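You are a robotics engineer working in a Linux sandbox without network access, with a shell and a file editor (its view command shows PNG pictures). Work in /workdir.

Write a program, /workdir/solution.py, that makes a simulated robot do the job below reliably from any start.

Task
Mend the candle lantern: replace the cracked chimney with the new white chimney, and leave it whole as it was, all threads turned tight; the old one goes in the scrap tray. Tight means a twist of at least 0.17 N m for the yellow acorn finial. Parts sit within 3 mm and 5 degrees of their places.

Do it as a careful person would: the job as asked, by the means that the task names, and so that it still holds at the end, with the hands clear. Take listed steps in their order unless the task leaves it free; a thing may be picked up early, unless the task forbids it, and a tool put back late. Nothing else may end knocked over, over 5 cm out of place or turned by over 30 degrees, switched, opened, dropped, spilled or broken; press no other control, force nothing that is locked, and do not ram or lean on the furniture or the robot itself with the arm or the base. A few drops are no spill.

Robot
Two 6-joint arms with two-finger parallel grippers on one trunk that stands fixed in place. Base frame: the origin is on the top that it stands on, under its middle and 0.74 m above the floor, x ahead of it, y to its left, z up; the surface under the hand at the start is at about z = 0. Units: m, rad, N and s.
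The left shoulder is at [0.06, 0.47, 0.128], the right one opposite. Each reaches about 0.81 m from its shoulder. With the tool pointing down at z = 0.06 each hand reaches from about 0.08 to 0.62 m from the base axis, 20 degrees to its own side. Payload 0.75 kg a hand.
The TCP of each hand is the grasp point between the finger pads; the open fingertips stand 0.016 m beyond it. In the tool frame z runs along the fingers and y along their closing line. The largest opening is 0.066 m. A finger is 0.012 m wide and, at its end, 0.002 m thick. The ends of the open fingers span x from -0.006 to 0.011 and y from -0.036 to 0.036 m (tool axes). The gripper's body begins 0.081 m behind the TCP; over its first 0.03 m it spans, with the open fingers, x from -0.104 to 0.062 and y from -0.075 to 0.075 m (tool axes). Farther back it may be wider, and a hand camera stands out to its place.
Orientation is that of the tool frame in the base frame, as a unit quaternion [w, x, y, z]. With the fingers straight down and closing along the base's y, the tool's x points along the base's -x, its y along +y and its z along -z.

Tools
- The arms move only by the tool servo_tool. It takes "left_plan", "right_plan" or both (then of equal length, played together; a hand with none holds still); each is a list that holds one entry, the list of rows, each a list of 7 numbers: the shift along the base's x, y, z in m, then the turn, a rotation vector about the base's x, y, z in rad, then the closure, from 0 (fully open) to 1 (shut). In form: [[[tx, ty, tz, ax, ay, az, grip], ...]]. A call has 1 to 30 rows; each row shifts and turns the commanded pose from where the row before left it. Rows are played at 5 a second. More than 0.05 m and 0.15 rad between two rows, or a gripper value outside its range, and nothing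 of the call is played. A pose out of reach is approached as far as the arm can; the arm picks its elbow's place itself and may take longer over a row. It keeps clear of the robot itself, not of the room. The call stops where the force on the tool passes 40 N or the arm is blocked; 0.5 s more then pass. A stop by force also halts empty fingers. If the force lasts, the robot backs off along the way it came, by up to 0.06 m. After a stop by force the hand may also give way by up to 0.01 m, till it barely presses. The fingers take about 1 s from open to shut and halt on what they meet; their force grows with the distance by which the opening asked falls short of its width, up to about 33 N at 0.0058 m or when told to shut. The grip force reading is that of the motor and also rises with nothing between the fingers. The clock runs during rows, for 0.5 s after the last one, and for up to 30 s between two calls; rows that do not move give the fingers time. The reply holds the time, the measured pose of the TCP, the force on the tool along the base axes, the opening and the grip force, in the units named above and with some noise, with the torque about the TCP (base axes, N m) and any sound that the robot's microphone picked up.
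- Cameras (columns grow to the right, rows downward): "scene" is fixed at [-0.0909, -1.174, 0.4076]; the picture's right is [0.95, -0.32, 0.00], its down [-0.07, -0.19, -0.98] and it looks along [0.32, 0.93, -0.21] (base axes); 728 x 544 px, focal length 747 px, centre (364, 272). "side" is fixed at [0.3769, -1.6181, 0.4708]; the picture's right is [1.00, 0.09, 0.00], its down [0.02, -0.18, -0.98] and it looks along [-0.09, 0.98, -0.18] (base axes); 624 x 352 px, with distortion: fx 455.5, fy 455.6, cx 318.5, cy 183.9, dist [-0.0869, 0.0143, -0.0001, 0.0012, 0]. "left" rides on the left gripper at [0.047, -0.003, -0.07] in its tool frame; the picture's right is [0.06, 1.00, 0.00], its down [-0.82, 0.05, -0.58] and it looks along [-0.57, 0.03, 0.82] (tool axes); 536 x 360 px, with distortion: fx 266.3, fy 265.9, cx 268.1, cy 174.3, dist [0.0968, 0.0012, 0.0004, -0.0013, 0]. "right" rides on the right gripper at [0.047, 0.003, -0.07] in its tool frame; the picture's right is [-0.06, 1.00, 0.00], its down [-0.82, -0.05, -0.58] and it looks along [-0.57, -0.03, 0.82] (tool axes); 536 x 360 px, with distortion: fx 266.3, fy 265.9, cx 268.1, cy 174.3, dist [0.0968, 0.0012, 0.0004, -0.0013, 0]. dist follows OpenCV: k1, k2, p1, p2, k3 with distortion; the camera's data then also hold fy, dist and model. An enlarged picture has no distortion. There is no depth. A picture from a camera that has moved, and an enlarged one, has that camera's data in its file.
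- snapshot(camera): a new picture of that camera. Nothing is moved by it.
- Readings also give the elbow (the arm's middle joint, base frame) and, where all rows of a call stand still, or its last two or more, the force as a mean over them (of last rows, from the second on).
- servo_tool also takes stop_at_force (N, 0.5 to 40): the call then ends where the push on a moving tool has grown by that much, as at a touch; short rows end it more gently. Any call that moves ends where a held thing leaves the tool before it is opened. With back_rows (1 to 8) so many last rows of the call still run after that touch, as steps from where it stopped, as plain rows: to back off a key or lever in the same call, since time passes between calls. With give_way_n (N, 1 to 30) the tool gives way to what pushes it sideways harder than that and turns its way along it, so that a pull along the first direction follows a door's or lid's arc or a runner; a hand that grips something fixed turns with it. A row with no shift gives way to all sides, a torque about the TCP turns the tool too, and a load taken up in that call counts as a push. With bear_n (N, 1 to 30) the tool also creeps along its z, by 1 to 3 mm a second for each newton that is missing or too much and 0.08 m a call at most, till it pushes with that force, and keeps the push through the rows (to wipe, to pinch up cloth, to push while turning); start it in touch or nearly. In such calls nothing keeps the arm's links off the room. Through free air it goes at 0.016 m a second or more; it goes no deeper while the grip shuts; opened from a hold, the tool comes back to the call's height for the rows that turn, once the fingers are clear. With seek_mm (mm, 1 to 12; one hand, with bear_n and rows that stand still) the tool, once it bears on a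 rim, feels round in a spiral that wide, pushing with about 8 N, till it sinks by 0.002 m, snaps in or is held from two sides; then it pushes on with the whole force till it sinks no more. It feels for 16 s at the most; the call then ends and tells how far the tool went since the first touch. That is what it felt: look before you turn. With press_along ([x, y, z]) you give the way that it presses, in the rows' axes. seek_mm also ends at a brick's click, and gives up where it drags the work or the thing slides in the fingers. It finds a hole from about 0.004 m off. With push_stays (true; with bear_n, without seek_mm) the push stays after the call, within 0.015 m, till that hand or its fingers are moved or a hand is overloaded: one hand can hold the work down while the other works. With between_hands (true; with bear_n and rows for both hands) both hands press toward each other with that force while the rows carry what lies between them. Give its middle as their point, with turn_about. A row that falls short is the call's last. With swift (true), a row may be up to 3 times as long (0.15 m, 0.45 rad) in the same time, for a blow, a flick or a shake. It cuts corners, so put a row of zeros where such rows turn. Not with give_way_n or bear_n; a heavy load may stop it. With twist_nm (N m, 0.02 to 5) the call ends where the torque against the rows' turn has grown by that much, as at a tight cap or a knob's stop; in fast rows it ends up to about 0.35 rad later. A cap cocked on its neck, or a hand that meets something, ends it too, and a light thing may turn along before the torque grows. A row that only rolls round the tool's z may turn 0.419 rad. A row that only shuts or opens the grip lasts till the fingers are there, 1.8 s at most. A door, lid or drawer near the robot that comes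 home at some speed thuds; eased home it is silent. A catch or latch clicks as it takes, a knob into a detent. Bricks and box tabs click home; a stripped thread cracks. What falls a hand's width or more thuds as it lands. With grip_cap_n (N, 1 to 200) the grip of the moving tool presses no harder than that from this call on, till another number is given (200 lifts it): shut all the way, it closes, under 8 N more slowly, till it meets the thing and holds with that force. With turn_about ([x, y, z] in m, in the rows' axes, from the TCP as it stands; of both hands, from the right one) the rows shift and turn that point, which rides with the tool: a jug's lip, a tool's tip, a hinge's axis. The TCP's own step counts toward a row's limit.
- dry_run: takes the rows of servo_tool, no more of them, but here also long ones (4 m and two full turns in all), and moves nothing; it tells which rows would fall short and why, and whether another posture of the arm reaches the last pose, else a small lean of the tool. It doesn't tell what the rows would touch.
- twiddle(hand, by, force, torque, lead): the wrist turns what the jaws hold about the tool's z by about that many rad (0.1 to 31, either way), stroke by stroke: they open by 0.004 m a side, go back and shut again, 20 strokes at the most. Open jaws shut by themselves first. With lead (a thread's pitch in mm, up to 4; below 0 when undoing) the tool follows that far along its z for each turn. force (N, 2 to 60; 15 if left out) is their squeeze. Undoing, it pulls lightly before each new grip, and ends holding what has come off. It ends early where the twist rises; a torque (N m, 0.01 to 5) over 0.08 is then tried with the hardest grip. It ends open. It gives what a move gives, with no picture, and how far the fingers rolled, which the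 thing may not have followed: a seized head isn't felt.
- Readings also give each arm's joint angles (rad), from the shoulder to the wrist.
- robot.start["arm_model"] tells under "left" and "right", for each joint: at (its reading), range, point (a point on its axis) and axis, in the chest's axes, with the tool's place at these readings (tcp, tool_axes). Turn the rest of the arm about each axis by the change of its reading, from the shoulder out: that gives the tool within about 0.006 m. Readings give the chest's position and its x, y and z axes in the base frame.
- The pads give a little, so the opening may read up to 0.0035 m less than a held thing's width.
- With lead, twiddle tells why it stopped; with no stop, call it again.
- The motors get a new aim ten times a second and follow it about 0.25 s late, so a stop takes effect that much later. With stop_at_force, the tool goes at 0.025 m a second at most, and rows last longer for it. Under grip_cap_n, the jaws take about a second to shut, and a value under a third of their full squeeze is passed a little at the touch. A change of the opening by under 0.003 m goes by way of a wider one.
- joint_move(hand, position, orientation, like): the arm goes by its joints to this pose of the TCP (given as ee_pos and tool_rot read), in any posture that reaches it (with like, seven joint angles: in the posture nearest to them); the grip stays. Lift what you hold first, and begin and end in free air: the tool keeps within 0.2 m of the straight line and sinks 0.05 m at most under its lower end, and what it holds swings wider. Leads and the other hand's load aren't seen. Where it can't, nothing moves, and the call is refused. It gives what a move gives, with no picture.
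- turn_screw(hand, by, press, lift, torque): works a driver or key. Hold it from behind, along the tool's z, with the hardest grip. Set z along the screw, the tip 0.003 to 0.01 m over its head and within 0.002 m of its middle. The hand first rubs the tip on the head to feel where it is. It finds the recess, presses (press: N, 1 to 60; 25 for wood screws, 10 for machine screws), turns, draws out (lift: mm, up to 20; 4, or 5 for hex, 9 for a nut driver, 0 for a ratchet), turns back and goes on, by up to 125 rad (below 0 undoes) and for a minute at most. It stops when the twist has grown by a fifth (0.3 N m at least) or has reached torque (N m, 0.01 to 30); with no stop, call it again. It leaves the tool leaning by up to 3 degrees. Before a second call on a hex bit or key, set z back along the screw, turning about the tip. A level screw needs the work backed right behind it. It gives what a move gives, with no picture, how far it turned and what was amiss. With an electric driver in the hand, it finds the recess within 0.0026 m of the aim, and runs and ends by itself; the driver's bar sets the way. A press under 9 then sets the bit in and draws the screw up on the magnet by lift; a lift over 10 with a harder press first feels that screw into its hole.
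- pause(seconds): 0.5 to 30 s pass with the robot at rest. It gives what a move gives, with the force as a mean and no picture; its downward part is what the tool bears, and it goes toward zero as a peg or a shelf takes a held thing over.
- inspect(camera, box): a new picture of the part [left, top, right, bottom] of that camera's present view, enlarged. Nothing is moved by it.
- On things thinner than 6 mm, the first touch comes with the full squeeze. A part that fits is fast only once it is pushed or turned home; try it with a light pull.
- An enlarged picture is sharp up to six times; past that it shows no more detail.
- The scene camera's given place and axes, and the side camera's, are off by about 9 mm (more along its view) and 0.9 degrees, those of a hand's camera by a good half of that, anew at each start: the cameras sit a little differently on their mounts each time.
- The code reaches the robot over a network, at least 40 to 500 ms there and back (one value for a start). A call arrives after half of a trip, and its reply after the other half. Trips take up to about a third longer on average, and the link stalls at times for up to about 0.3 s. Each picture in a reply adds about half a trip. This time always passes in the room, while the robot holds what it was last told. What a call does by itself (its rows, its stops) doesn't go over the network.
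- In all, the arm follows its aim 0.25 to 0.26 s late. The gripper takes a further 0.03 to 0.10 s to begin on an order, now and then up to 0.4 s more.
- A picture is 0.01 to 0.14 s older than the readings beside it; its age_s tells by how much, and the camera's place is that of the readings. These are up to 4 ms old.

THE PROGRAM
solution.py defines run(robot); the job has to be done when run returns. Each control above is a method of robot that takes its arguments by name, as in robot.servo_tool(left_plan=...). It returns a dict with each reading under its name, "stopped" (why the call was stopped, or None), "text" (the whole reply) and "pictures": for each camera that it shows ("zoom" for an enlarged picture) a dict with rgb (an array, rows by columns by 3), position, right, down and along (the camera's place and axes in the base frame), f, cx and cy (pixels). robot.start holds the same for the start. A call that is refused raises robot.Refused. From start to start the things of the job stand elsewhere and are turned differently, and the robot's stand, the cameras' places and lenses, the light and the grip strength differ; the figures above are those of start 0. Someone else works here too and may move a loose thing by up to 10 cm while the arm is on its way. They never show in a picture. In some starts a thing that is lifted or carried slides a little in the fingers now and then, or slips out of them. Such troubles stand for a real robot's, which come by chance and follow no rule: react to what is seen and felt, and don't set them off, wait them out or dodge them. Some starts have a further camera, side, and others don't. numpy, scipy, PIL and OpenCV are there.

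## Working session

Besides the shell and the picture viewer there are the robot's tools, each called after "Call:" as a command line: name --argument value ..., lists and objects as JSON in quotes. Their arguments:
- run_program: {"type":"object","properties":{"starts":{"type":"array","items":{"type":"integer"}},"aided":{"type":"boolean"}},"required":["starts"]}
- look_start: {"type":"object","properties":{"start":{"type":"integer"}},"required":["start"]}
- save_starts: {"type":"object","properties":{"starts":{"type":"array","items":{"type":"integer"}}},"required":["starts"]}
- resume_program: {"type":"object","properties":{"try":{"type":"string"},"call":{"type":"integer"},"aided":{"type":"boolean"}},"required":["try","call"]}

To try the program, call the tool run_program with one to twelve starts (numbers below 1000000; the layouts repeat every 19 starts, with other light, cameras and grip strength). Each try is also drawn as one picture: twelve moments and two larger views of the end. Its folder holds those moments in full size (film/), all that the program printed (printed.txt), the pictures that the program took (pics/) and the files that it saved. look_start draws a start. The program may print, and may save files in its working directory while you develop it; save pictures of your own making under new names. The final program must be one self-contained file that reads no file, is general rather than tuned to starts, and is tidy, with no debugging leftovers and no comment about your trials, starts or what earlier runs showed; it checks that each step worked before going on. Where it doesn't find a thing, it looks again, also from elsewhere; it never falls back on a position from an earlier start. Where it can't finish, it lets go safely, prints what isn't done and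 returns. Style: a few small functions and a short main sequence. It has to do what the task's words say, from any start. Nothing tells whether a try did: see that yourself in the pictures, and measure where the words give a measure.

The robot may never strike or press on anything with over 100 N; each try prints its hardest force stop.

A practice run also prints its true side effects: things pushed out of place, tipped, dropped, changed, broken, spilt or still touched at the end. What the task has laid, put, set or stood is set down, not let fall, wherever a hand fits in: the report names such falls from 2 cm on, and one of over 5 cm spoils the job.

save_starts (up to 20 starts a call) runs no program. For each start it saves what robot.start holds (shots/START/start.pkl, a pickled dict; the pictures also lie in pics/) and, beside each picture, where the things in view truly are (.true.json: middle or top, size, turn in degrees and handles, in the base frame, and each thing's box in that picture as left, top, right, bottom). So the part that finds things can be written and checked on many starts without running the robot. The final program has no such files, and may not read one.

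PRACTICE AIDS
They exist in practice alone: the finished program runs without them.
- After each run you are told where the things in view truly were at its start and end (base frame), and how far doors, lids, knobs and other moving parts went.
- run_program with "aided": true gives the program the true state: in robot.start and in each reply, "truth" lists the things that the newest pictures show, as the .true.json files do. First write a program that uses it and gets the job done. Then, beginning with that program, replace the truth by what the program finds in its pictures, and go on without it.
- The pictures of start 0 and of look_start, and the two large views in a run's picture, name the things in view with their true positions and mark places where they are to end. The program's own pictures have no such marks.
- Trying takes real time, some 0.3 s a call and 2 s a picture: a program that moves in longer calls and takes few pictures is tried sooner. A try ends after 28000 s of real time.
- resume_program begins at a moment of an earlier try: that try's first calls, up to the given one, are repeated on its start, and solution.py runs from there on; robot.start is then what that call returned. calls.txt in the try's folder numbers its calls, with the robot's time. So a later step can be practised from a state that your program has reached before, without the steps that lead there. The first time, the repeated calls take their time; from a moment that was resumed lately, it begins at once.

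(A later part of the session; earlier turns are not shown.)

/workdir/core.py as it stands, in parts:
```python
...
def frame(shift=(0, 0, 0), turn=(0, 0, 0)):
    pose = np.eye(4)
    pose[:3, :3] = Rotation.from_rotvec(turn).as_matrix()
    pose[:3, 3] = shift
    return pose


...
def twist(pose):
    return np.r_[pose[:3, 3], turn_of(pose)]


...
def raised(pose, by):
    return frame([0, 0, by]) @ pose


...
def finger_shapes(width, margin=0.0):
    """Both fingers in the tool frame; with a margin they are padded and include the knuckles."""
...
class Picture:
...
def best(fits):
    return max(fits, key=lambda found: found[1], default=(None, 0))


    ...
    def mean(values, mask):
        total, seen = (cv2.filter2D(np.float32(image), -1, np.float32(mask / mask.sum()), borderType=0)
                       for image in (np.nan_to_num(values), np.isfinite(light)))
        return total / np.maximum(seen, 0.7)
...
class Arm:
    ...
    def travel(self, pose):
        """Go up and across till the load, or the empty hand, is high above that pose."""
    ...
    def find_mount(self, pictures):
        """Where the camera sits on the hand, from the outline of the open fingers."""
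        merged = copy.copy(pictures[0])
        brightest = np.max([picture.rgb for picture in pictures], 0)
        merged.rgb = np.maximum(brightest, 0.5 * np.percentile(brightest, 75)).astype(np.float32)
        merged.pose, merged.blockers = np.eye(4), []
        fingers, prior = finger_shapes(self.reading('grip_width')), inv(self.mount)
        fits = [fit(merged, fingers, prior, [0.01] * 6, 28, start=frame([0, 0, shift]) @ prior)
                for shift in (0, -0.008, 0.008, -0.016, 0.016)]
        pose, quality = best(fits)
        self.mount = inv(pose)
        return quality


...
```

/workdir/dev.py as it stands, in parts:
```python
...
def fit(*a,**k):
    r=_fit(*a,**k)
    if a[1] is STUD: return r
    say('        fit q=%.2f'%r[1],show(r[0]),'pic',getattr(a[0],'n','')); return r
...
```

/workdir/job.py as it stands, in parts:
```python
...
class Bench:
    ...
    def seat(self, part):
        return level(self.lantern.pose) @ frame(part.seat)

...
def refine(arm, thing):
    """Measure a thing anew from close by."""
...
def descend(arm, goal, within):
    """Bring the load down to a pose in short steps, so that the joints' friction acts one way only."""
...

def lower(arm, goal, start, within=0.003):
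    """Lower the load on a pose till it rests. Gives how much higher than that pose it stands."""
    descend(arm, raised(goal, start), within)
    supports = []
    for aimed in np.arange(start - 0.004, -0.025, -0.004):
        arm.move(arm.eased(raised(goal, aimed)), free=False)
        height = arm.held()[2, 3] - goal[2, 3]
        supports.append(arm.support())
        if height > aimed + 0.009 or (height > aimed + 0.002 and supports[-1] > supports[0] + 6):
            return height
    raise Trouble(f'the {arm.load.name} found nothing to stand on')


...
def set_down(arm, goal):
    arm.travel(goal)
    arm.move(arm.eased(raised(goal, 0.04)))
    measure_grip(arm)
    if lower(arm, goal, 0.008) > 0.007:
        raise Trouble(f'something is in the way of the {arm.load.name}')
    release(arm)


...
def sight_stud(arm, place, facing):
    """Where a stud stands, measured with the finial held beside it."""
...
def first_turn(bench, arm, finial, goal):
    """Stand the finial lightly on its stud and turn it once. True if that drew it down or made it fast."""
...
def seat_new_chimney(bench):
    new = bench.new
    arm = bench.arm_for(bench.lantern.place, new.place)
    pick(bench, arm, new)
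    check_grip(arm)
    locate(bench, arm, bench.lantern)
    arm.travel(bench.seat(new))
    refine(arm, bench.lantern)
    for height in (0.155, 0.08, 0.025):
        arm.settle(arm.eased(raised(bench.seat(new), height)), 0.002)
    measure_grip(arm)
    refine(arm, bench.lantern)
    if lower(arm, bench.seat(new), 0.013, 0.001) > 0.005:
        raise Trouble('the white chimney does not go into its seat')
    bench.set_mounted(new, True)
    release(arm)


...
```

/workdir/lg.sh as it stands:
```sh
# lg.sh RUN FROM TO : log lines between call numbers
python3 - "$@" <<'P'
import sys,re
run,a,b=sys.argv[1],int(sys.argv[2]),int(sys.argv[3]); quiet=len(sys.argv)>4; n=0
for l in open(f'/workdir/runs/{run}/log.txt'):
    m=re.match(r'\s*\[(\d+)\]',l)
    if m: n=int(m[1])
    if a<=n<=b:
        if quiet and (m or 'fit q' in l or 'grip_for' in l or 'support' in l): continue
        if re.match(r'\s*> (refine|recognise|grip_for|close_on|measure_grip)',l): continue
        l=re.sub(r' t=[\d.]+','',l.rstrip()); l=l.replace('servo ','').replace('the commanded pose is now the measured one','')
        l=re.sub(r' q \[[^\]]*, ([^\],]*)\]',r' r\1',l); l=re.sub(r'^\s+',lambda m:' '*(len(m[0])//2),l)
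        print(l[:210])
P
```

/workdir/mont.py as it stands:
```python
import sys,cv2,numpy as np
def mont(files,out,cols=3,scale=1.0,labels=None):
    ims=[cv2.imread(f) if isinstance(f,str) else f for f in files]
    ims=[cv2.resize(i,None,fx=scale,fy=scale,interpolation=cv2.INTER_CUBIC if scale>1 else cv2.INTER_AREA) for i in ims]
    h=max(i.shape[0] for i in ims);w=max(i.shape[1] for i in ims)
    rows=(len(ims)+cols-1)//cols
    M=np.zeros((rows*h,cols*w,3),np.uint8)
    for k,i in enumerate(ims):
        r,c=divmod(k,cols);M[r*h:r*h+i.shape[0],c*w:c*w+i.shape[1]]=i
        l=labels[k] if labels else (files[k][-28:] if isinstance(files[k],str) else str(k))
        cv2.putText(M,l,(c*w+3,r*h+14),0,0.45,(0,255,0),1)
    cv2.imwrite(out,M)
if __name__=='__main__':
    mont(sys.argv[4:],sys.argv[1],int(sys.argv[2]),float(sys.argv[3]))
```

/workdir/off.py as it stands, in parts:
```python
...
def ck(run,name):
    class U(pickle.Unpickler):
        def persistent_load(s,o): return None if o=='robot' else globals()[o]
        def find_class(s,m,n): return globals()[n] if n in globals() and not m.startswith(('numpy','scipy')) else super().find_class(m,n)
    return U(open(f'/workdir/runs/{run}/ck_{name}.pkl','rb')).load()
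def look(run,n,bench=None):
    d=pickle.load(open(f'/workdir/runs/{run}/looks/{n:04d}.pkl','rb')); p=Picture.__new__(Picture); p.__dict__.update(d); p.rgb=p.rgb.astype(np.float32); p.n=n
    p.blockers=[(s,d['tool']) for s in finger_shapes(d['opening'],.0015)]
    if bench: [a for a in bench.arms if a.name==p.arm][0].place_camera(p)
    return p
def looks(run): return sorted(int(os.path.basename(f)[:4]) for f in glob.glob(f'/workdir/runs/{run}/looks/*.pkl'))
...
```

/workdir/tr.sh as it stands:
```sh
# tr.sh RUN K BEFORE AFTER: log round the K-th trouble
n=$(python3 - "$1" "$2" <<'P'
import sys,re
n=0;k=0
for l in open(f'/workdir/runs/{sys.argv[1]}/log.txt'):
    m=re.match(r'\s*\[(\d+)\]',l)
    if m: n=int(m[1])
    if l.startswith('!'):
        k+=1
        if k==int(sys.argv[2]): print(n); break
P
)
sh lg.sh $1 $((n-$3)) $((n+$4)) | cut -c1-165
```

```bash
cd /workdir && sh tr.sh 037_start57 1 10 1; echo ------; sh tr.sh 037_start57 2 10 1; echo -----; sh tr.sh 037_start57 3 22 14 | grep -v "^ *>"
```

```text
    [464] r  p [0.3131, -0.1475, 0.1108] r0.361 F [-0.4, -1.5, 4.3] Tz -0.02 w 0.0552 32.4
    [465] r  p [0.3114, -0.1487, 0.133] r0.335 F [-0.3, 1.3, -7.1] Tz 0.04 w 0.0552 33.0
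    [466] r  p [0.3109, -0.149, 0.1869] r0.312 F [0.0, 0.7, -6.1] Tz 0.02 w 0.0552 32.6
    [467] r  p [0.3122, -0.1498, 0.2453] r0.304 F [-0.2, -0.2, -6.0] Tz -0.02 w 0.0552 33.0
    [468] r  p [0.3123, -0.1488, 0.2977] r0.29 F [-2.1, -4.2, -4.6] Tz 0.0 w 0.0552 32.6
 > check_grip right n=468
    fit q=0.79 p[ 313.8 -141.4  298.7] tilt[-0.4  0.3] yaw-108.4 pic 469
    fit q=0.79 p[ 313.8 -141.4  298.7] tilt[-0.4  0.3] yaw-108.4 pic 469
    fit q=0.30 p[ 314.1 -141.2  292.2] tilt[-0.   0.6] yaw-108.4 pic 469
  < measure_grip  held p[ 314.6 -142.   187.7] tilt[-0.4  0.3] yaw-108.4 intool p[ -36.9   -0.8 -105.7] tilt[19.3  0.5] yaw-148.2 TRUE [0.31, -0.143] z0.187 tilt1 ya
 > locate  right lantern n=469
    [470] r  p [0.3418, -0.1634, 0.3004] r0.026 F [-4.3, -4.8, -7.6] Tz -0.04 w 0.0552 32.4
    [471] joint r  p [0.3419, -0.1633, 0.3005] r0.026 F [-5.4, -5.7, -6.5] Tz 0.02 w 0.0552 32.7
    fit q=0.69 p[315.7  87.3  -1.5] tilt[0. 0.] yaw-97.0 pic 472
  < recognise True p[315.7  87.3  -1.5] tilt[0. 0.] yaw-97.0 TRUE [0.313, 0.082] z0.0 tilt0 yaw-97.0
    [473] r  p [0.3068, 0.0608, 0.2939] r0.302 F [-5.8, -13.8, -9.8] Tz 0.03 w 0.0552 32.8
    [474] joint r  p [0.3068, 0.0609, 0.294] r0.302 F [-4.5, -13.0, -10.0] Tz 0.0 w 0.0552 32.8
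    fit q=0.52 p[317.8  85.2  -1.4] tilt[ 0. -0.] yaw-97.3 pic 475
    fit q=0.33 p[316.4  85.8  -2.7] tilt[ 0. -0.] yaw-97.0 pic 475
 ! refine TROUBLE the lantern is not where it was
! seat_new_chimney TROUBLE the lantern is not where it was
> clear_hands  n=475
 > park  right n=475
  > set_down right p[ 360. -120.    0.] tilt[ 0. -0.] yaw-100.2 n=475
------
    [502] r  p [0.357, -0.1253, 0.1098] r0.36 F [-1.8, -2.9, 2.0] Tz 0.05 w 0.055 32.6
    [503] r  p [0.3559, -0.1264, 0.1299] r0.344 F [-0.4, -0.4, -6.5] Tz 0.04 w 0.055 33.2
    [504] r  p [0.3556, -0.127, 0.1839] r0.319 F [0.5, 0.4, -6.1] Tz 0.01 w 0.055 33.0
    [505] r  p [0.3568, -0.1277, 0.2431] r0.309 F [0.2, 0.8, -5.5] Tz -0.03 w 0.055 32.7
    [506] r  p [0.3559, -0.1265, 0.2995] r0.297 F [-4.6, -7.5, -7.1] Tz 0.03 w 0.055 33.2
 > check_grip right n=506
    fit q=0.74 p[ 358.  -119.4  301.2] tilt[0.4 0.2] yaw-112.0 pic 507
    fit q=0.74 p[ 358.  -119.4  301.2] tilt[0.4 0.2] yaw-112.0 pic 507
    fit q=0.27 p[ 358.1 -119.3  293.8] tilt[0.7 0.4] yaw-112.0 pic 507
  < measure_grip  held p[ 357.3 -119.8  190.2] tilt[0.4 0.2] yaw-112.0 intool p[ -36.6   -0.1 -105. ] tilt[19.3  0.1] yaw-148.3 TRUE [0.353, -0.121] z0.189 tilt1 yaw
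 > locate  right lantern n=507
    [508] r  p [0.34, -0.1616, 0.3001] r0.033 F [4.1, 2.8, -0.9] Tz 0.0 w 0.055 33.1
    [509] joint r  p [0.34, -0.1617, 0.3002] r0.033 F [4.1, 5.3, 2.1] Tz 0.0 w 0.055 32.6
    fit q=0.70 p[315.7  87.8  -2.1] tilt[0. 0.] yaw-97.0 pic 510
  < recognise True p[315.7  87.8  -2.1] tilt[0. 0.] yaw-97.0 TRUE [0.313, 0.082] z0.0 tilt0 yaw-97.0
    [511] r  p [0.3046, 0.0587, 0.2907] r0.311 F [-4.8, -11.4, -6.9] Tz -0.02 w 0.055 33.3
    [512] joint r  p [0.3053, 0.0603, 0.2917] r0.311 F [-6.2, -14.1, -9.9] Tz 0.08 w 0.055 32.6
    fit q=0.31 p[316.5  85.5  -2.8] tilt[ 0. -0.] yaw-97.0 pic 513
    fit q=0.47 p[318.8  86.3  -2.6] tilt[ 0. -0.] yaw-98.3 pic 513
 ! refine TROUBLE the lantern is not where it was
! seat_new_chimney TROUBLE the lantern is not where it was
> clear_hands  n=513
 > park  right n=513
  > set_down right p[ 304. -124.    0.] tilt[ 0. -0.] yaw-95.0 n=513
-----
    [832] joint l  p [0.2914, 0.1401, 0.1872] r-0.36 F [0.0, -0.1, -0.7] Tz 0.02 w 0.0232 33.1
    [833] l  p [0.2914, 0.1401, 0.1872] r-0.36 F [-0.5, -0.1, 0.1] Tz 0.01 w 0.0232 33.3
    [834] l  p [0.2914, 0.1401, 0.1873] r-0.36 F [-1.1, 1.3, -1.3] Tz -0.01 w 0.0363 0.1
    [835] l  p [0.2917, 0.1396, 0.1977] r-0.36 F [-1.9, 1.5, -4.0] Tz -0.03 w 0.0363 0.0
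    [836] l  p [0.2916, 0.139, 0.1986] r2.899 F [-0.4, 0.5, -1.8] Tz -0.02 w 0.0363 0.1
    fit q=0.86 p[295.8 143.3 160.6] tilt[-0. -0.] yaw53.6 pic 837
   < refine  p[295.8 143.3 160.6] tilt[-0. -0.] yaw53.6 TRUE [0.292, 0.141] z0.16 tilt0 yaw60.0
    [838] l  p [0.2917, 0.1391, 0.1868] r2.904 F [0.6, -0.1, 4.0] Tz 0.01 w 0.0363 0.1
   settle True 1 [-0.2  0.6  0.6 -0.9 -3.6 -2.1]
    [839] l  p [0.2918, 0.1393, 0.1864] r2.904 F [1.2, -2.1, 4.9] Tz -0.02 w 0.0235 32.9
  < regrip -0.0006
    [840] l  p [0.2915, 0.1394, 0.1862] r2.904 F [1.9, 1.6, 16.8] Tz -0.06 w 0.0234 33.0
    [841] l {'twist_nm': 0.23} p [0.2917, 0.139, 0.1851] r2.735 F [0.3, -1.8, 2.0] Tz -0.04 w 0.0234 33.0 STOP stopped in row 12 (left hand): the torque grew by the 
    [842] joint l  p [0.2917, 0.139, 0.1851] r2.735 F [-1.0, 0.5, -3.3] Tz -0.01 w 0.0234 32.6
    [843] l  p [0.2917, 0.1391, 0.1851] r2.735 F [-2.0, 2.7, -5.5] Tz -0.02 w 0.0234 32.8
    [844] l  p [0.2917, 0.1391, 0.1851] r2.735 F [1.0, -1.1, 0.6] Tz 0.0 w 0.0362 0.1
    [845] l  p [0.2916, 0.1393, 0.2245] r2.735 F [0.2, -0.5, -3.8] Tz -0.01 w 0.0362 0.0
    [846] l  p [0.2919, 0.1391, 0.2657] r2.735 F [-4.3, 5.5, -3.7] Tz 0.04 w 0.0362 0.2
CHECKPOINT 10 846
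    [847] l  p [0.292, 0.1391, 0.2658] r2.735 F [-0.9, 1.4, -0.4] Tz 0.01 w 0.066 0.0
    [848] l  p [0.1213, 0.0981, 0.2639] r-0.002 F [-0.2, -4.0, -0.1] Tz 0.0 w 0.066 0.0
    [849] l  p [0.1213, 0.0982, 0.264] r-0.002 F [0.5, -2.5, -0.5] Tz 0.0 w 0.066 0.0
    [850] joint l  p [0.1204, 0.0985, 0.2641] r-0.002 F [0.6, -4.2, -0.2] Tz -0.01 w 0.066 0.0
    fit q=0.71 p[134.9  39.8  -1.5] tilt[-0.  0.] yaw-118.2 pic 851
    < recognise True p[134.9  39.8  -1.5] tilt[-0.  0.] yaw-118.2 TRUE [0.132, 0.042] z0.0 tilt0 yaw-123.0
   < grip_for p[ 0.  0. 21.] tilt[0. 0.] yaw-145.6
    [852] l  p [0.1279, 0.0399, 0.2657] r0.003 F [-1.8, 8.7, -5.0] Tz 0.01 w 0.066 0.1
    [853] joint l  p [0.1279, 0.039, 0.2658] r0.003 F [-0.9, 8.3, -5.8] Tz 0.03 w 0.066 0.1
    [854] l  p [0.1294, 0.0374, 0.0544] r0.005 F [0.6, -1.4, 2.5] Tz 0.04 w 0.066 0.1
    fit q=0.00 p[134.9  39.8  -1.5] tilt[0. 0.] yaw-114.5 pic 855
    fit q=0.00 p[134.9  39.8  -1.5] tilt[0. 0.] yaw-114.5 pic 855
     ! refine TROUBLE the finial is not where it was
    ! hover TROUBLE the finial is not where it was
   ! grasp TROUBLE the finial is not where it was
  ! pick TROUBLE the finial is not where it was
 ! start_thread TROUBLE the finial is not where it was
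! screw_on TROUBLE the finial is not where it was
    [856] l  p [0.1292, 0.0374, 0.1045] r0.005 F [-0.1, -2.4, -4.4] Tz 0.0 w 0.066 0.1
    [857] l  p [0.1296, 0.0369, 0.1604] r0.005 F [0.9, -4.2, -3.2] Tz 0.01 w 0.066 0.0
    [858] l  p [0.1294, 0.0379, 0.2122] r0.007 F [0.8, -1.7, -3.5] Tz -0.04 w 0.066 0.1
    [859] l  p [0.1283, 0.0382, 0.2671] r0.007 F [-1.8, 9.1, -4.7] Tz -0.03 w 0.066 0.0
    [860] l  p [0.119, 0.0967, 0.2657] r-0.003 F [1.6, -8.2, 3.1] Tz -0.02 w 0.066 0.0
    [861] joint l  p [0.119, 0.0968, 0.2658] r-0.003 F [1.0, -7.4, 3.4] Tz 0.01 w 0.066 0.0
    fit q=0.00 p[134.9  39.8  -1.5] tilt[0. 0.] yaw-114.5 pic 862
    fit q=0.70 p[162.5 108.1  -0.4] tilt[-0.  0.] yaw-114.5 pic 862
    < recognise True p[162.5 108.1  -0.4] tilt[-0.  0.] yaw-114.5 TRUE [0.159, 0.108] z0.0 tilt0 yaw-125.0
   < grip_for p[ 0.  0. 21.] tilt[0. 0.] yaw-145.6
    [863] l  p [0.1585, 0.1063, 0.2649] r0.009 F [1.1, -8.0, 2.7] Tz 0.01 w 0.066 0.1
    [864] joint l  p [0.1585, 0.1063, 0.2649] r0.009 F [1.2, -7.3, 3.8] Tz 0.0 w 0.066 0.0
    [865] l  p [0.1569, 0.1065, 0.0555] r0.0 F [0.0, -0.9, 2.8] Tz -0.02 w 0.066 0.0
    fit q=0.98 p[162.1 108.2  -0.1] tilt[0. 0.] yaw-108.3 pic 866
     < refine  p[162.1 108.2  -0.1] tilt[0. 0.] yaw-108.3 TRUE [0.159, 0.108] z0.0 tilt0 yaw-125.0
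    [867] l  p [0.1569, 0.1067, 0.0552] r0.0 F [-1.0, 0.7, 1.6] Tz 0.01 w 0.0356 0.0
   settle True 0 [ 0.5 -0.3 -0.2 -3.1  1.1 11.2]
    [868] l  p [0.1572, 0.1062, 0.0208] r0.014 F [0.4, -0.1, 2.7] Tz -0.03 w 0.0356 0.0
   settle True 1 [ 0.3  0.2  0.2 -1.4  1.5 -2.7]
```

```bash
cd /workdir && cat off.py t22.py; python3 t22.py 037_start57 2 472 475 513 510; grep -n -A3 "> refine right lantern\|> refine left lantern" runs/037*/log.txt | grep "fit q" | awk '{print $3}' | sort | tr '\n' ' '
```

```text
import pickle,time,sys,glob,os
exec(open('/workdir/core.py').read()+open('/workdir/job.py').read())
from mont import mont
np.set_printoptions(precision=3,suppress=True,linewidth=200)
def show(pose): return 'p%s tilt%s yaw%.1f'%((pose[:3,3]*1e3).round(1),np.degrees(pose[:2,2]).round(1),np.degrees(heading(pose[:,0])))
def ck(run,name):
    class U(pickle.Unpickler):
        def persistent_load(s,o): return None if o=='robot' else globals()[o]
        def find_class(s,m,n): return globals()[n] if n in globals() and not m.startswith(('numpy','scipy')) else super().find_class(m,n)
    return U(open(f'/workdir/runs/{run}/ck_{name}.pkl','rb')).load()
def look(run,n,bench=None):
    d=pickle.load(open(f'/workdir/runs/{run}/looks/{n:04d}.pkl','rb')); p=Picture.__new__(Picture); p.__dict__.update(d); p.rgb=p.rgb.astype(np.float32); p.n=n
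    p.blockers=[(s,d['tool']) for s in finger_shapes(d['opening'],.0015)]
    if bench: [a for a in bench.arms if a.name==p.arm][0].place_camera(p)
    return p
def looks(run): return sorted(int(os.path.basename(f)[:4]) for f in glob.glob(f'/workdir/runs/{run}/looks/*.pkl'))
def bgr(p): return p.rgb[...,::-1].astype(np.uint8).copy()
def draw(p,model,pose,img=None,k=1,col=(0,255,0)):
    img=cv2.resize(bgr(p),None,fx=k,fy=k,interpolation=cv2.INTER_CUBIC) if img is None else img
    for s,pts,px,n in visible_outline(p,model,pose):
        for u in px: cv2.circle(img,tuple(np.round(((u+.5)*k-.5)*8).astype(int)),4,col,-1,cv2.LINE_AA,3)
    return img
from off import *
run=sys.argv[1]; ns=[int(x) for x in sys.argv[3:]] or looks(run)
mont([bgr(look(run,n)) for n in ns],'v/a.png',int(sys.argv[2]),labels=[str(n) for n in ns])
q=0.30 q=0.31 q=0.33 q=0.47 q=0.52 q=0.59 q=0.62 q=0.67 q=0.69 q=0.73 q=0.75 q=0.75 q=0.76 q=0.77 q=0.77 q=0.78 q=0.78 q=0.78 q=0.79 q=0.79 q=0.80 q=0.81 q=0.82 q=0.82 q=0.82 q=0.82 q=0.82 q=0.83 q=0.85 q=0.86 q=0.86 q=0.87 q=0.88 q=0.91 q=0.92 q=0.92 q=0.92 q=0.93 q=0.97 q=1.00 
```

View /workdir/v/a.png

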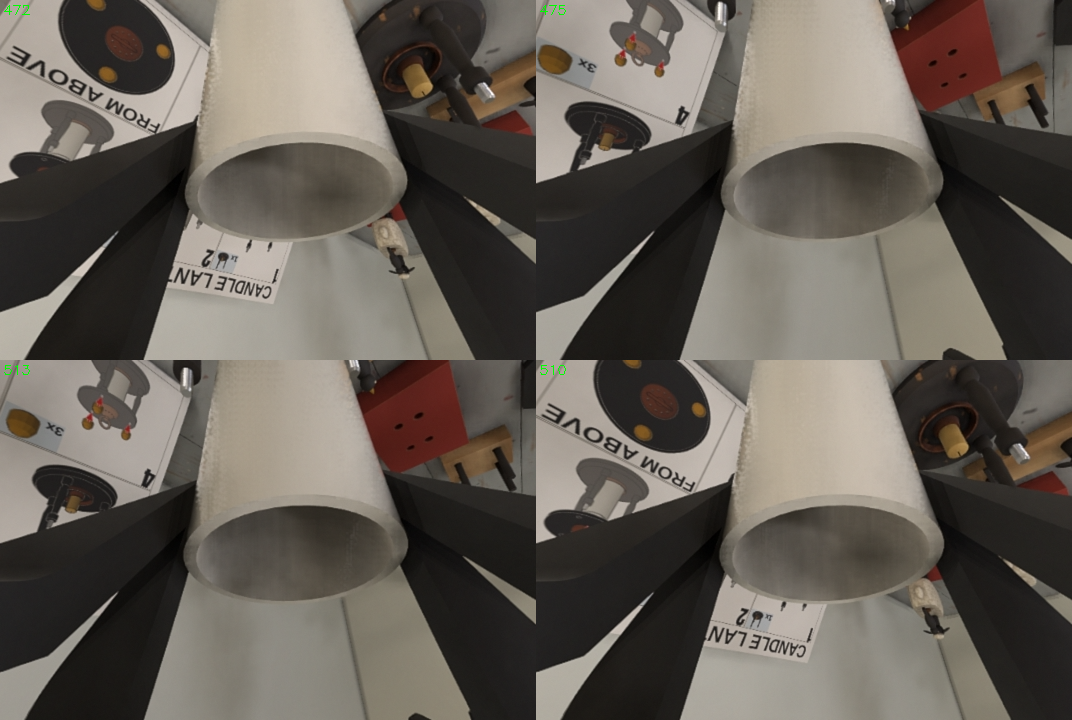

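```bash
cd /workdir && python3 - <<'P'
import re,glob
for d in sorted(glob.glob('runs/03[57]*')):
    L=open(d+'/log.txt').read()
    for m in re.finditer(r'\n> seat_new_chimney.*?(?=\nCHECKPOINT|\n! seat)',L,re.S):
        t=m[0]
        loc=re.findall(r'< recognise True p\[([^\]]*)\][^\n]*TRUE \[([^\]]*)\]',t)
        ref=re.findall(r'> refine \w+ lantern[^\n]*\n *fit q=([\d.]+) p\[([^\]]*)\][^\n]*pic (\d+)',t)
        tilt=re.findall(r'intool p\[[^\]]*\] tilt\[([^\]]*)\]',t)
        low=re.findall(r'< lower ([-\d.]+)',t)
        print(d[5:],'lean',tilt[-1:] ,'loc',loc[-1][0],[(q,' '.join(p.split()[:2]),n) for q,p,n in ref],low)
P
```

```text
035_start43 lean ['-0.1  0.4'] loc 183.9  61.    0.6 [('0.85', '184.5 61.8', '438'), ('0.90', '185. 61.9', '443')] ['0.0008']
035_start44 lean ['-0.4  0.2'] loc 187.8  -2.    1.  [('0.81', '189.2 -2.9', '461'), ('1.00', '188.8 -2.5', '467')] ['0.0003']
035_start45 lean ['-0.1 -0.1'] loc  380.8 -136.    -0.2 [('0.72', '380.1 -137.4', '428'), ('0.92', '381.1 -136.3', '433')] ['0.0003']
035_start48 lean ['11.5  0. '] loc 325.2  35.2  -1.2 [('0.78', '326.5 33.3', '442'), ('0.83', '326.6 33.4', '449')] ['0.0007']
035_start49 lean ['-0.2  0.1'] loc 193.7   7.1   0.2 [('0.79', '194.3 5.8', '447'), ('0.94', '194.8 5.8', '453')] ['0.0007']
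035_start50 lean ['-0.1 -0. '] loc 179.8 -88.2   0.3 [('0.72', '179.6 -89.1', '424'), ('0.62', '180.4 -89.2', '429')] ['0.0003']
035_start51 lean ['-0.3 -0.4'] loc 228.  12.   1. [('0.76', '228.8 10.8', '429'), ('0.94', '229.5 10.8', '434')] ['0.0004']
035_start55 lean ['0.1 0.2'] loc 267.4 -19.9   0.1 [('0.82', '266.6 -20.4', '436'), ('0.93', '266.7 -20.2', '444')] ['0.0002']
037_start56 lean ['-0.4 -0.1'] loc 154.4 -52.8   1.5 [('0.82', '156.1 -53.', '453'), ('0.93', '156.8 -52.4', '459')] ['-0.0003']
037_start57 lean ['19.3  0.5'] loc 315.7  87.3  -1.5 [('0.52', '317.8 85.2', '475')] []
037_start57 lean ['19.3  0.1'] loc 315.7  87.8  -2.1 [('0.31', '316.5 85.5', '513')] []
037_start57 lean ['19.2  0.3'] loc 315.3  87.6  -2.4 [('0.30', '316.6 86.3', '550'), ('0.73', '317.1 84.2', '555')] ['0.0020']
037_start58 lean ['-0.1 -0.8'] loc 313.6  88.6   1.5 [('0.82', '314.6 89.6', '481'), ('0.92', '315.4 89.7', '487')] ['-0.0003']
037_start59 lean ['-0.3 -0. '] loc 234.9   1.5   1.8 [('0.79', '235.5 1.4', '448'), ('0.92', '235.7 1.4', '454')] ['0.0004']
037_start60 lean ['-0.3 -0. '] loc 220.8   5.5   1.8 [('0.82', '221.3 5.9', '443'), ('1.00', '221. 5.7', '451')] ['0.0003']
037_start61 lean [' 0.5 -0.2'] loc 166.3 -41.8  -0.7 [('0.76', '166.6 -42.8', '438'), ('0.88', '167.4 -41.', '444')] ['-0.0000']
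037_start68 lean ['-0.4 -0.2'] loc 193.7   4.4   0.6 [('0.80', '194.2 3.6', '480'), ('0.91', '194.6 3.8', '486')] ['0.0006']
037_start69 lean ['0.8 0. '] loc  429.6 -126.8    2.  [] []
037_start69 lean ['-0.3  0.1'] loc 184.9 -91.    0.5 [('0.67', '185.5 -91.', '483'), ('0.62', '185.8 -91.2', '488')] ['0.0001']
037_start70 lean ['-0.3 -0.2'] loc 228.2  13.6   0.5 [('0.78', '228.6 12.2', '445'), ('0.97', '229.4 11.8', '451')] ['0.0003']
037_start71 lean ['3.8 0.2'] loc 256.5 -77.    0.2 [('0.86', '256.2 -76.2', '455'), ('0.92', '255.9 -75.1', '461')] ['-0.0002']
```

```bash
cd /workdir && cat > t45.py <<'P'
import re,glob,sys,numpy as np
np.set_printoptions(precision=1,suppress=True,sign=' ',floatmode='fixed')
P=lambda l: np.array(re.search(r' p \[([^\]]*)\]',l)[1].split(','),float)*1e3
V=lambda s: np.array(s.split(),float)
for d in sorted(sum((glob.glob(f'runs/{p}*') for p in sys.argv[1:]),[])):
    L=open(d+'/log.txt').read()
    for m in re.finditer(r'intool p\[([^\]]*)\] tilt\[([^\]]*)\][^\n]*TRUE \[([^\]]*)\] z([\d.]+) tilt(\d+)[^\n]*\n *< sight_stud([^\n]*)\n *> first_turn[^\n]*\n(.*?)< descend +\[([^\]]*)\]\n(.*?)< first_turn (\w+)',L,re.S):
        calls=[l for l in m[7].split('\n') if re.match(r' *\[\d+\]',l)]; after=[l for l in m[9].split('\n') if re.match(r' *\[\d+\]',l)]
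        p0=P(calls[-1]); goal=p0+V(m[8])-[0,0,11]; side=1 if ' l t=' in calls[-1] else -1
        rad=(p0[:2]-[60,470*side]); dist=np.linalg.norm(rad); rad/=dist; R=np.array([[*rad,0],[-rad[1],rad[0],0],[0,0,1]])
        F=float(re.search(r' F \[([^\]]*)\]',after[1])[1].split(',')[2])
        rolled='twist' in m[9]
        print(d[5:8],d[14:].ljust(2),calls[-1].split()[0],'lr'[side<0],'%3.0f'%dist,'grip',V(m[1]),'T'+m[5],'n%2d'%len(calls),'a',R@(P(after[0])-goal),'b',R@(P(after[1])-goal),'F%3.0f'%F,'roll',R@(P(after[2])-goal) if rolled else '-',m[10],'pull' if 'comes_off' in m[9] else '')
P
python3 t45.py 037; grep -n "find_mount\|^!" runs/037_start69/log.txt; sed -n 1,40p runs/037_start69/log.txt | grep -v servo | cut -c1-140
```

```text
037 56 [563] r 468 grip [ -0.7  -0.0 -24.7] T1 n 4 a [-0.6 -0.5  7.4] b [-0.7 -0.6  7.3] F  9 roll [-1.2 -1.1  6.4] True 
037 56 [694] r 475 grip [  0.6  -0.0 -19.6] T0 n25 a [-0.6  0.2  7.3] b [-0.7  0.2  7.3] F 11 roll [-0.3  1.6  6.0] True 
037 56 [820] r 376 grip [  0.7  -0.2 -18.9] T0 n19 a [-1.0 -0.4  7.4] b [-0.9 -0.6  7.3] F 16 roll - False pull
037 56 [883] r 373 grip [  0.2  -0.1 -21.2] T1 n12 a [ 0.0  0.4  7.1] b [-0.1  0.4  7.0] F 12 roll [ 0.4  0.8  5.5] True 
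037 57 [652] l 506 grip [ -0.5   0.1 -19.1] T1 n 5 a [ 0.0 -0.3  7.1] b [-0.0 -0.2  7.1] F  7 roll [-1.1  0.9  6.1] True 
037 57 [771] l 403 grip [ -0.3   0.2 -18.5] T1 n 8 a [-0.5 -0.3  7.2] b [-0.5 -0.3  7.1] F 12 roll [-0.3 -0.1  5.4] True 
037 57 [899] l 488 grip [  0.1   0.1 -19.2] T0 n14 a [ 0.1 -0.3  7.4] b [ 0.1 -0.3  7.3] F 10 roll [-1.2 -0.8  6.0] True 
037 58 [609] l 512 grip [ -0.1   0.1 -19.2] T1 n13 a [-0.0 -0.0  9.5] b [ 0.1  0.2  8.0] F  7 roll [ 0.0  1.1  6.7] True 
037 58 [725] l 409 grip [ -0.3  -0.2 -19.9] T1 n 5 a [-0.7 -0.1  7.1] b [-0.8 -0.2  7.1] F 11 roll [-0.9  0.0  5.3] True 
037 58 [834] l 492 grip [ -0.1   0.1 -18.2] T0 n 4 a [ 0.3 -0.4  7.2] b [ 0.3 -0.4  7.3] F  6 roll [-1.4 -1.0  6.5] True 
037 59 [552] l 510 grip [  0.0   0.2 -20.1] T0 n 5 a [-0.0  0.1  7.2] b [-0.0  0.1  7.2] F  6 roll [-1.2  0.4  6.3] True 
037 59 [685] l 445 grip [ -0.4   0.2 -21.5] T0 n24 a [ 0.7 -0.2  8.9] b [ 0.8 -0.5  7.1] F 11 roll [ 1.1 -0.5  5.8] True 
037 59 [798] r 448 grip [  0.6   0.1 -19.1] T0 n 5 a [-0.6  0.3  6.6] b [-0.4  0.4  6.6] F 12 roll [-0.5  0.7  5.7] True 
037 60 [580] l 513 grip [ -0.2   0.3 -19.2] T0 n28 a [-0.1  0.8  7.1] b [-0.2  0.9  7.1] F  7 roll [-1.8  0.7  7.1] True pull
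037 60 [704] l 448 grip [ -0.4   0.1 -20.4] T0 n12 a [-0.2 -0.3  7.4] b [-0.3 -0.5  7.2] F 12 roll [ 0.1 -0.9  6.0] True 
037 60 [820] r 448 grip [ -0.1   0.0 -19.4] T0 n 8 a [ 0.2 -0.6  6.9] b [ 0.2 -0.6  6.8] F 13 roll [ 0.1 -0.1  5.5] True 
037 61 [537] r 473 grip [ -1.2  -0.0 -18.5] T0 n 5 a [ 0.1 -0.5  7.3] b [ 0.1 -0.5  7.3] F  9 roll [-1.0 -1.6  6.1] True 
037 61 [668] l 470 grip [  0.6   0.1 -22.4] T2 n24 a [-0.1  0.1  7.9] b [-0.1  0.0  7.7] F 14 roll [ 0.8 -1.3  6.4] True pull
037 61 [783] r 378 grip [  1.0   0.0 -22.8] T0 n 4 a [-0.1  0.4  6.6] b [-0.1  0.4  6.5] F 12 roll [ 0.2  1.1  5.5] True 
037 68 [599] r 503 grip [ -1.3   0.0 -22.1] T0 n14 a [-0.4  0.2  7.5] b [-0.4  0.1  7.4] F 11 roll [-0.9 -0.8  6.1] True 
037 68 [715] l 425 grip [  1.1   0.3 -19.1] T1 n 4 a [-1.4  0.4  7.0] b [-1.5  0.3  6.9] F 14 roll - False pull
037 68 [791] l 421 grip [  0.2   0.3 -20.8] T1 n25 a [-0.4 -0.2  6.7] b [-0.4 -0.3  6.7] F  8 roll [ 0.2  0.0  5.3] True 
037 68 [915] r 436 grip [ -0.6  -0.1 -23.0] T0 n13 a [-0.3  0.3  7.2] b [-0.2  0.4  7.2] F 12 roll [-0.1  0.3  5.7] True 
037 69 [594] r 376 grip [ -0.3  -0.0 -23.3] T0 n21 a [-0.2 -0.3  7.3] b [-0.2 -0.3  7.3] F 10 roll [-0.4 -0.7  5.9] True 
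037 69 [711] r 464 grip [  0.4   0.0 -18.4] T0 n13 a [ 0.8 -0.4  9.9] b [ 0.9 -0.1  6.9] F  9 roll [ 0.7  1.9  5.6] True 
037 69 [823] r 377 grip [  0.8   0.2 -19.5] T0 n 4 a [-0.6  0.2  6.5] b [-0.7  0.2  6.4] F 10 roll [ 0.2  1.0  5.2] True 
037 70 [554] l 493 grip [ -1.0   0.2 -22.1] T0 n12 a [-0.2  0.3  7.2] b [-0.2  0.3  7.1] F 12 roll [ 0.0  0.1  5.6] True 
037 70 [673] l 435 grip [  0.2   0.4 -17.6] T0 n12 a [ 0.5 -0.7  8.1] b [ 1.0 -0.8  7.7] F 13 roll - False pull
037 70 [738] l 435 grip [  0.5   0.4 -21.2] T1 n13 a [-0.3 -0.1  6.9] b [-0.2 -0.2  6.9] F 13 roll [ 1.9  0.0  5.4] True pull
037 70 [855] r 451 grip [  0.3  -0.1 -19.7] T0 n 5 a [-0.0  0.1  8.2] b [-0.6  0.3  7.1] F 11 roll [-0.1  0.7  5.7] True 
037 71 [562] r 462 grip [  0.2  -0.0 -19.8] T0 n 8 a [-0.9  0.3  7.3] b [-0.7  0.4  7.2] F 12 roll [-0.1  0.3  5.7] True 
037 71 [683] r 486 grip [ -0.4  -0.0 -19.7] T1 n13 a [ 0.3  0.3  6.9] b [ 0.2  0.3  6.9] F  6 roll [-0.5  1.1  6.4] True pull
037 71 [815] r 382 grip [ -0.2   0.1 -20.9] T0 n 9 a [-0.2 -0.2  6.9] b [-0.2 -0.1  6.8] F 13 roll [ 0.9  1.3  5.7] True 
17:! survey TROUBLE the left camera does not show its fingers clearly
836:! seat_new_chimney TROUBLE the white chimney has slid in the fingers
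> survey  t=0 n=0
        [1] joint l t=1.2  p [0.3124, 0.47, 0.306] q [1.632, 1.84, 0.002] F [4.0, 0.2, 4.5] Tz 0.0 w 0.066 0.1  
        [2] joint r t=2.2  p [0.314, -0.4698, 0.3061] q [1.628, 1.836, 0.0] F [5.7, -0.3, 4.3] Tz 0.04 w 0.0658 0.0  
        [4] joint l t=7.7  p [0.2999, 0.4701, 0.2974] q [1.707, 1.806, -1.745] F [4.9, 0.3, 3.5] Tz -0.01 w 0.066 0.1  
        [7] joint l t=13.3  p [0.2955, 0.4279, 0.2999] q [1.702, 1.81, 0.002] F [1.4, 0.0, -1.2] Tz -0.02 w 0.066 0.0  
        [10] joint l t=16.9  p [0.2293, 0.2994, 0.2981] q [1.705, 1.805, -0.005] F [-2.4, 3.1, -4.2] Tz 0.02 w 0.066 0.0  
        [13] joint l t=20.8  p [0.1019, 0.2373, 0.3055] q [1.693, 1.817, 0.002] F [-0.5, 4.2, -3.4] Tz -0.05 w 0.066 0.0  
        fit q=0.07 p[-0.  -1.4 72.8] tilt[  0.  -32.9] yaw-85.8 pic 5
        fit q=0.10 p[ 3.8 -3.  75.3] tilt[ -0.1 -32.9] yaw-85.9 pic 5
        fit q=0.33 p[ 5.2  2.9 77.5] tilt[  0.1 -33. ] yaw-85.5 pic 5
        fit q=0.10 p[ 7.1 -5.2 76.6] tilt[ -0.  -32.9] yaw-85.7 pic 5
        fit q=0.34 p[ 3.2  1.4 85. ] tilt[  0.1 -32.9] yaw-85.7 pic 5
! survey TROUBLE the left camera does not show its fingers clearly
> clear_hands  t=20.8 n=14
> survey  t=20.8 n=14
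        [15] joint l t=23.5  p [0.3093, 0.4694, 0.3057] q [1.642, 1.836, -0.002] F [-4.8, -1.3, -4.5] Tz 0.01 w 0.066 0.0  
        [16] joint r t=24.3  p [0.3116, -0.47, 0.3058] q [1.635, 1.838, 0.0] F [1.7, -0.4, -0.3] Tz 0.0 w 0.0658 0.2  
        [18] joint l t=30.2  p [0.3393, 0.5299, 0.2926] q [1.59, 1.78, -1.759] F [-3.1, -1.3, -2.9] Tz -0.01 w 0.066 0.1  
        [21] joint l t=36.0  p [0.3391, 0.4797, 0.3041] q [1.576, 1.799, 0.0] F [1.8, 0.5, -1.2] Tz -0.02 w 0.066 0.1  
        [24] joint l t=39.8  p [0.2936, 0.3173, 0.293] q [1.602, 1.792, 0.007] F [-3.0, 2.2, -2.3] Tz -0.04 w 0.066 0.1  
        [27] joint l t=43.5  p [0.1639, 0.213, 0.3107] q [1.571, 1.798, -0.009] F [-0.7, 2.7, -1.1] Tz 0.02 w 0.066 0.0  
        fit q=0.88 p[-2.9  5.6 98.3] tilt[ -0.2 -32.7] yaw-85.5 pic 19
        fit q=0.31 p[ 6.9 -1.1 76.8] tilt[  0.1 -32.9] yaw-85.7 pic 19
        fit q=0.88 p[-2.9  5.6 98.3] tilt[ -0.2 -32.7] yaw-85.5 pic 19
        fit q=0.32 p[ 6.9 -1.1 76.8] tilt[  0.1 -32.9] yaw-85.7 pic 19
        fit q=0.88 p[-2.9  5.6 98.3] tilt[ -0.2 -32.7] yaw-85.5 pic 19
        [30] joint l t=48.7  p [0.3082, 0.469, 0.3058] q [1.648, 1.834, 0.01] F [-4.8, -0.5, -5.0] Tz -0.02 w 0.066 0.1  
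        [32] joint r t=54.6  p [0.3344, -0.5289, 0.2938] q [1.597, 1.789, -1.751] F [-4.2, 1.5, -3.0] Tz -0.02 w 0.0658 0.0  
        [35] joint r t=60.4  p [0.3386, -0.4792, 0.3032] q [1.58, 1.799, 0.003] F [1.5, -0.5, -1.9] Tz 0.03 w 0.0658 0.1  
```

```bash
cd /workdir && cat > t46.py <<'P'
from off import *
rng=np.random.default_rng(0)
runs=[os.path.basename(d) for d in sorted(glob.glob('runs/037*')+glob.glob('runs/035*'))]
res={}
for run in runs:
    n,b=ck(run,0); ns=looks(run)
    for arm in b.arms:
        pics=[p for p in (look(run,k) for k in ns[:14]) if p.arm==arm.name][:4]
        merged=copy.copy(pics[0]); br=np.max([p.rgb for p in pics],0)
        merged.rgb=np.maximum(br,0.5*np.percentile(br,75)).astype(np.float32); merged.pose,merged.blockers=np.eye(4),[]
        fingers=finger_shapes(pics[0].opening); true=inv(arm.mount); given=inv(inv(pics[0].tool)@pics[0].pose)
        d=twist(true@inv(given)); row=[]
        for name,(shifts,reach) in {'old':([(0,0,z) for z in(0,-8,8,-16,16)],28),'z':([(0,0,z) for z in range(-32,33,8)],28),
              'xyz':([(x,y,z) for z in range(-30,31,10) for x,y in((0,0),(6,6),(-6,6),(6,-6),(-6,-6))],18)}.items():
            rng=np.random.default_rng(len(run)+n); ok=0; t=time.time()
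            for k in range(3):
                prior=frame(rng.normal(0,[.005,.005,.015]),rng.normal(0,.006,3))@true
                pose,q=best(fit(merged,fingers,prior,[0.01]*6,reach,start=frame(np.array(s)/1000)@prior) for s in shifts)
                ok+=q>0.7 and norm(pose[:3,3]-true[:3,3])<0.002
            row.append(ok); res.setdefault(name,[]).append((ok,(time.time()-t)/3))
        print(run,arm.name,(d[:3]*1e3).round(1),row,flush=True)
for k,v in res.items(): print(k,np.mean(v,0)/[3,1])
P
timeout 560 python3 t46.py
```

```text
035_start43 left [1.7 0.6 3.8] [np.int64(2), np.int64(2), np.int64(3)]
035_start43 right [-3.5  3.4 11.4] [np.int64(1), np.int64(1), np.int64(3)]
035_start44 left [ -2.4   0.7 -12.4] [np.int64(2), np.int64(3), np.int64(3)]
035_start44 right [3.6 0.8 3.8] [np.int64(2), np.int64(3), np.int64(3)]
035_start45 left [-1.9  6.2  2.2] [np.int64(2), np.int64(3), np.int64(3)]
035_start45 right [ -0.2   2.7 -10.1] [np.int64(2), np.int64(3), np.int64(3)]
035_start48 left [-6.3 -1.6  2.9] [np.int64(1), np.int64(1), np.int64(3)]
035_start48 right [-2.   3.3  0.3] [np.int64(1), np.int64(1), np.int64(3)]
035_start49 left [-2.2 -0.5  1.7] [np.int64(2), np.int64(2), np.int64(3)]
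035_start49 right [ 1.8  1.  11.7] [np.int64(2), np.int64(2), np.int64(3)]
035_start50 left [-0.3  1.1  0.5] [np.int64(2), np.int64(2), np.int64(3)]
035_start50 right [-2.2 -5.5  6.9] [np.int64(2), np.int64(2), np.int64(3)]
035_start51 left [ 0.4  2.9 -1.2] [np.int64(3), np.int64(3), np.int64(3)]
035_start51 right [ 5.  -1.5 10.5] [np.int64(3), np.int64(3), np.int64(3)]
035_start55 left [5.5 0.2 0.8] [np.int64(2), np.int64(2), np.int64(3)]
035_start55 right [-2.5  1.7 -2.4] [np.int64(2), np.int64(2), np.int64(3)]
037_start56 left [-2.8  0.9  3.6] [np.int64(2), np.int64(2), np.int64(3)]
037_start56 right [-1.7 -2.4  6.5] [np.int64(2), np.int64(2), np.int64(3)]
037_start57 left [-1.  -3.2 -2.5] [np.int64(0), np.int64(1), np.int64(3)]
037_start57 right [ 5.9 -1.6 -6.1] [np.int64(1), np.int64(1), np.int64(3)]
037_start58 left [-6.  -1.4  9.8] [np.int64(2), np.int64(2), np.int64(3)]
037_start58 right [ 1.3 -1.5  3. ] [np.int64(0), np.int64(1), np.int64(3)]
037_start59 left [2.4 0.5 7.9] [np.int64(0), np.int64(1), np.int64(3)]
037_start59 right [ 5.7 -4.2 16.6] [np.int64(2), np.int64(2), np.int64(3)]
037_start60 left [ 1.7 -2.8 -2.3] [np.int64(2), np.int64(2), np.int64(3)]
037_start60 right [ 3.9 -2.1 -2.2] [np.int64(2), np.int64(2), np.int64(3)]
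037_start61 left [ 1.  -2.8 -8. ] [np.int64(0), np.int64(1), np.int64(3)]
037_start61 right [4.7 2.2 8.5] [np.int64(1), np.int64(1), np.int64(3)]
037_start68 left [ 5.   3.4 -8.8] [np.int64(2), np.int64(3), np.int64(3)]
037_start68 right [-6.  -0.6  9.9] [np.int64(2), np.int64(2), np.int64(3)]
037_start69 left [-2.4  6.5 24.5] [np.int64(3), np.int64(3), np.int64(3)]
037_start69 right [-0.1  1.3  9.4] [np.int64(3), np.int64(3), np.int64(3)]
037_start70 left [ 9.1 -1.5 -1.5] [np.int64(3), np.int64(3), np.int64(3)]
037_start70 right [ 1.4 -3.2 -1.6] [np.int64(3), np.int64(3), np.int64(3)]
037_start71 left [ 5.4 -0.3 -4.5] [np.int64(2), np.int64(3), np.int64(3)]
037_start71 right [ 1.   2.3 -8.8] [np.int64(2), np.int64(3), np.int64(3)]
old [0.602 0.212]
z [0.704 0.356]
xyz [1.    1.139]
```

```bash
cd /workdir && python3 - <<'P'
c=open('core.py').read()
old=c[c.index("        fits = [fit(merged, fingers"):c.index("        self.mount = inv(pose)")]
new='''        shifts = [np.array([x, y, z]) / 1000 for z in range(-30, 31, 10)
                  for x, y in ((0, 0), (6, 6), (-6, 6), (6, -6), (-6, -6))]
        pose, quality = best(fit(merged, fingers, prior, [0.01] * 6, 18, start=frame(by) @ prior) for by in shifts)
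'''
open('core.py','w').write(c.replace(old,new))
s=open('job.py').read()
s=s.replace('''def lower(arm, goal, start, within=0.003):
    """Lower the load on a pose till it rests. Gives how much higher than that pose it stands."""
    descend(arm, raised(goal, start), within)
''','''def lower(arm, goal, start, within=None):
    """Lower the load on a pose till it rests. Gives how much higher than that pose it stands."""
    if within:
        descend(arm, raised(goal, start), within)
''')
s=s.replace("if lower(arm, goal, 0.008) > 0.007:","if lower(arm, goal, 0.008, 0.003) > 0.007:")
s=s.replace('''    arm.travel(bench.seat(new))
    refine(arm, bench.lantern)
''','''    arm.travel(bench.seat(new))
''')
open('job.py','w').write(s)
P
sh tr.sh 037_start68 1 5 12 | grep -v "^ *>"; grep -n -i "slip\|slid\|thud\|fell" runs/037*/printed.txt runs/037*/log.txt | cut -c1-250 | head -20
```

```text
    [411] r  p [0.1919, -0.0002, 0.1367] r0.325 F [0.4, 3.8, 3.8] Tz 0.0 w 0.0547 32.6
    [412] r  p [0.192, -0.0012, 0.1588] r0.325 F [1.1, 3.0, -5.0] Tz 0.01 w 0.0547 33.0
    [413] r  p [0.1916, -0.0027, 0.2103] r0.323 F [-0.3, -2.9, -1.1] Tz 0.03 w 0.0 23.6 STOP stopped in row 8 (right hand): the held thing left the tool; 
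    [414] joint r  p [0.1913, -0.003, 0.2104] r0.323 F [1.0, 3.8, 0.3] Tz 0.04 w 0.0 23.0
    [415] r  p [0.1913, -0.003, 0.2106] r0.323 F [1.8, 3.5, -0.7] Tz -0.03 w 0.0 24.0
    [416] r  p [0.191, -0.0029, 0.2108] r0.323 F [-0.1, 1.0, -1.5] Tz -0.06 w 0.0658 0.0
 ! pick TROUBLE the cracked chimney slipped from the right hand
! scrap_old_chimney TROUBLE the cracked chimney slipped from the right hand
    [417] r  p [0.1906, -0.0041, 0.2691] r0.323 F [-3.5, -11.6, -6.2] Tz -0.05 w 0.0658 0.0
    [418] r  p [0.2242, -0.263, 0.2713] r-0.03 F [1.9, 5.1, 1.3] Tz -0.04 w 0.0658 0.1
    [419] joint r  p [0.2233, -0.264, 0.2706] r-0.03 F [3.1, 4.9, 3.0] Tz 0.0 w 0.0658 0.0
    fit q=1.00 p[ 267.2 -218.2    1. ] tilt[ 0. -0.] yaw172.7 pic 420
  < recognise True p[ 267.2 -218.2    1. ] tilt[ 0. -0.] yaw172.7 TRUE [0.265, -0.217] z0.0 tilt0 yaw172.0
    [421] r  p [0.1752, -0.0619, 0.2605] r-0.024 F [-2.0, -7.3, -3.3] Tz 0.0 w 0.0658 0.0
    [422] joint r  p [0.1762, -0.0592, 0.2607] r-0.024 F [-1.9, -8.1, -3.5] Tz -0.02 w 0.0658 0.0
    fit q=0.74 p[194.6   4.1   0.5] tilt[-0.1 -0.1] yaw-95.7 pic 423
   < recognise True p[194.6   4.1   0.5] tilt[-0.1 -0.1] yaw-95.7 TRUE [0.191, 0.005] z0.0 tilt0 yaw-96.0
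  < grip_for p[  0.   0. 111.] tilt[-0.  0.] yaw-30.0
    [424] r  p [0.1941, 0.0033, 0.2632] r0.316 F [-3.7, -11.6, -6.0] Tz -0.01 w 0.0658 0.1
    [425] joint r  p [0.1941, 0.0033, 0.2632] r0.316 F [0.5, 1.1, 2.6] Tz 0.01 w 0.0658 0.0
    [426] r  p [0.1899, -0.003, 0.1661] r0.319 F [3.0, 11.0, 2.3] Tz 0.02 w 0.0658 0.1
    fit q=0.98 p[194.4   4.3  25.2] tilt[-0.  -0.2] yaw-95.8 pic 427
    < refine  p[194.4   4.3  25.2] tilt[-0.  -0.2] yaw-95.8 TRUE [0.191, 0.006] z0.024 tilt0 yaw-94.0
    [428] r  p [0.1898, -0.0031, 0.1663] r0.319 F [3.7, 10.8, 0.9] Tz 0.02 w 0.0658 0.1
runs/037_start68/printed.txt:1:scrap_old_chimney: the cracked chimney slipped from the right hand
runs/037_start69/printed.txt:2:seat_new_chimney: the white chimney has slid in the fingers
runs/037_start68/log.txt:764:  ! pick TROUBLE the cracked chimney slipped from the right hand
runs/037_start68/log.txt:765:! scrap_old_chimney TROUBLE the cracked chimney slipped from the right hand
runs/037_start69/log.txt:835:  ! check_grip TROUBLE the white chimney has slid in the fingers
runs/037_start69/log.txt:836:! seat_new_chimney TROUBLE the white chimney has slid in the fingers
```

```bash
cd /workdir && python3 - <<'P'
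import re,glob
full=0
for d in sorted(glob.glob('runs/0*')):
    try: L=open(d+'/log.txt').read().split('\n')
    except: continue
    full+=any('CHECKPOINT 8' in l or 'put_roof_on' in l for l in L)
    for i,l in enumerate(L):
        if 'left the tool' in l and re.match(r'\s*\[',l):
            prev=[x for x in L[:i] if re.match(r'\s*\[\d+\]',x)][-3:]
            z=lambda s: re.search(r' p \[[^,]*, [^,]*, ([^\]]*)\]',s)[1]
            top=[x for x in L[:i] if re.match(r'> \w+',x)][-1][:24]
            nxt=[x.strip()[:70] for x in L[i:i+12] if 'TROUBLE' in x][:1]
            print(d[5:],l.split()[0],top,[z(p) for p in prev],z(l),re.search(r'row \d+',l)[0],nxt)
print(full)
P
```

```text
Traceback (most recent call last):
  File "<stdin>", line 11, in <module>
IndexError: list index out of range
```

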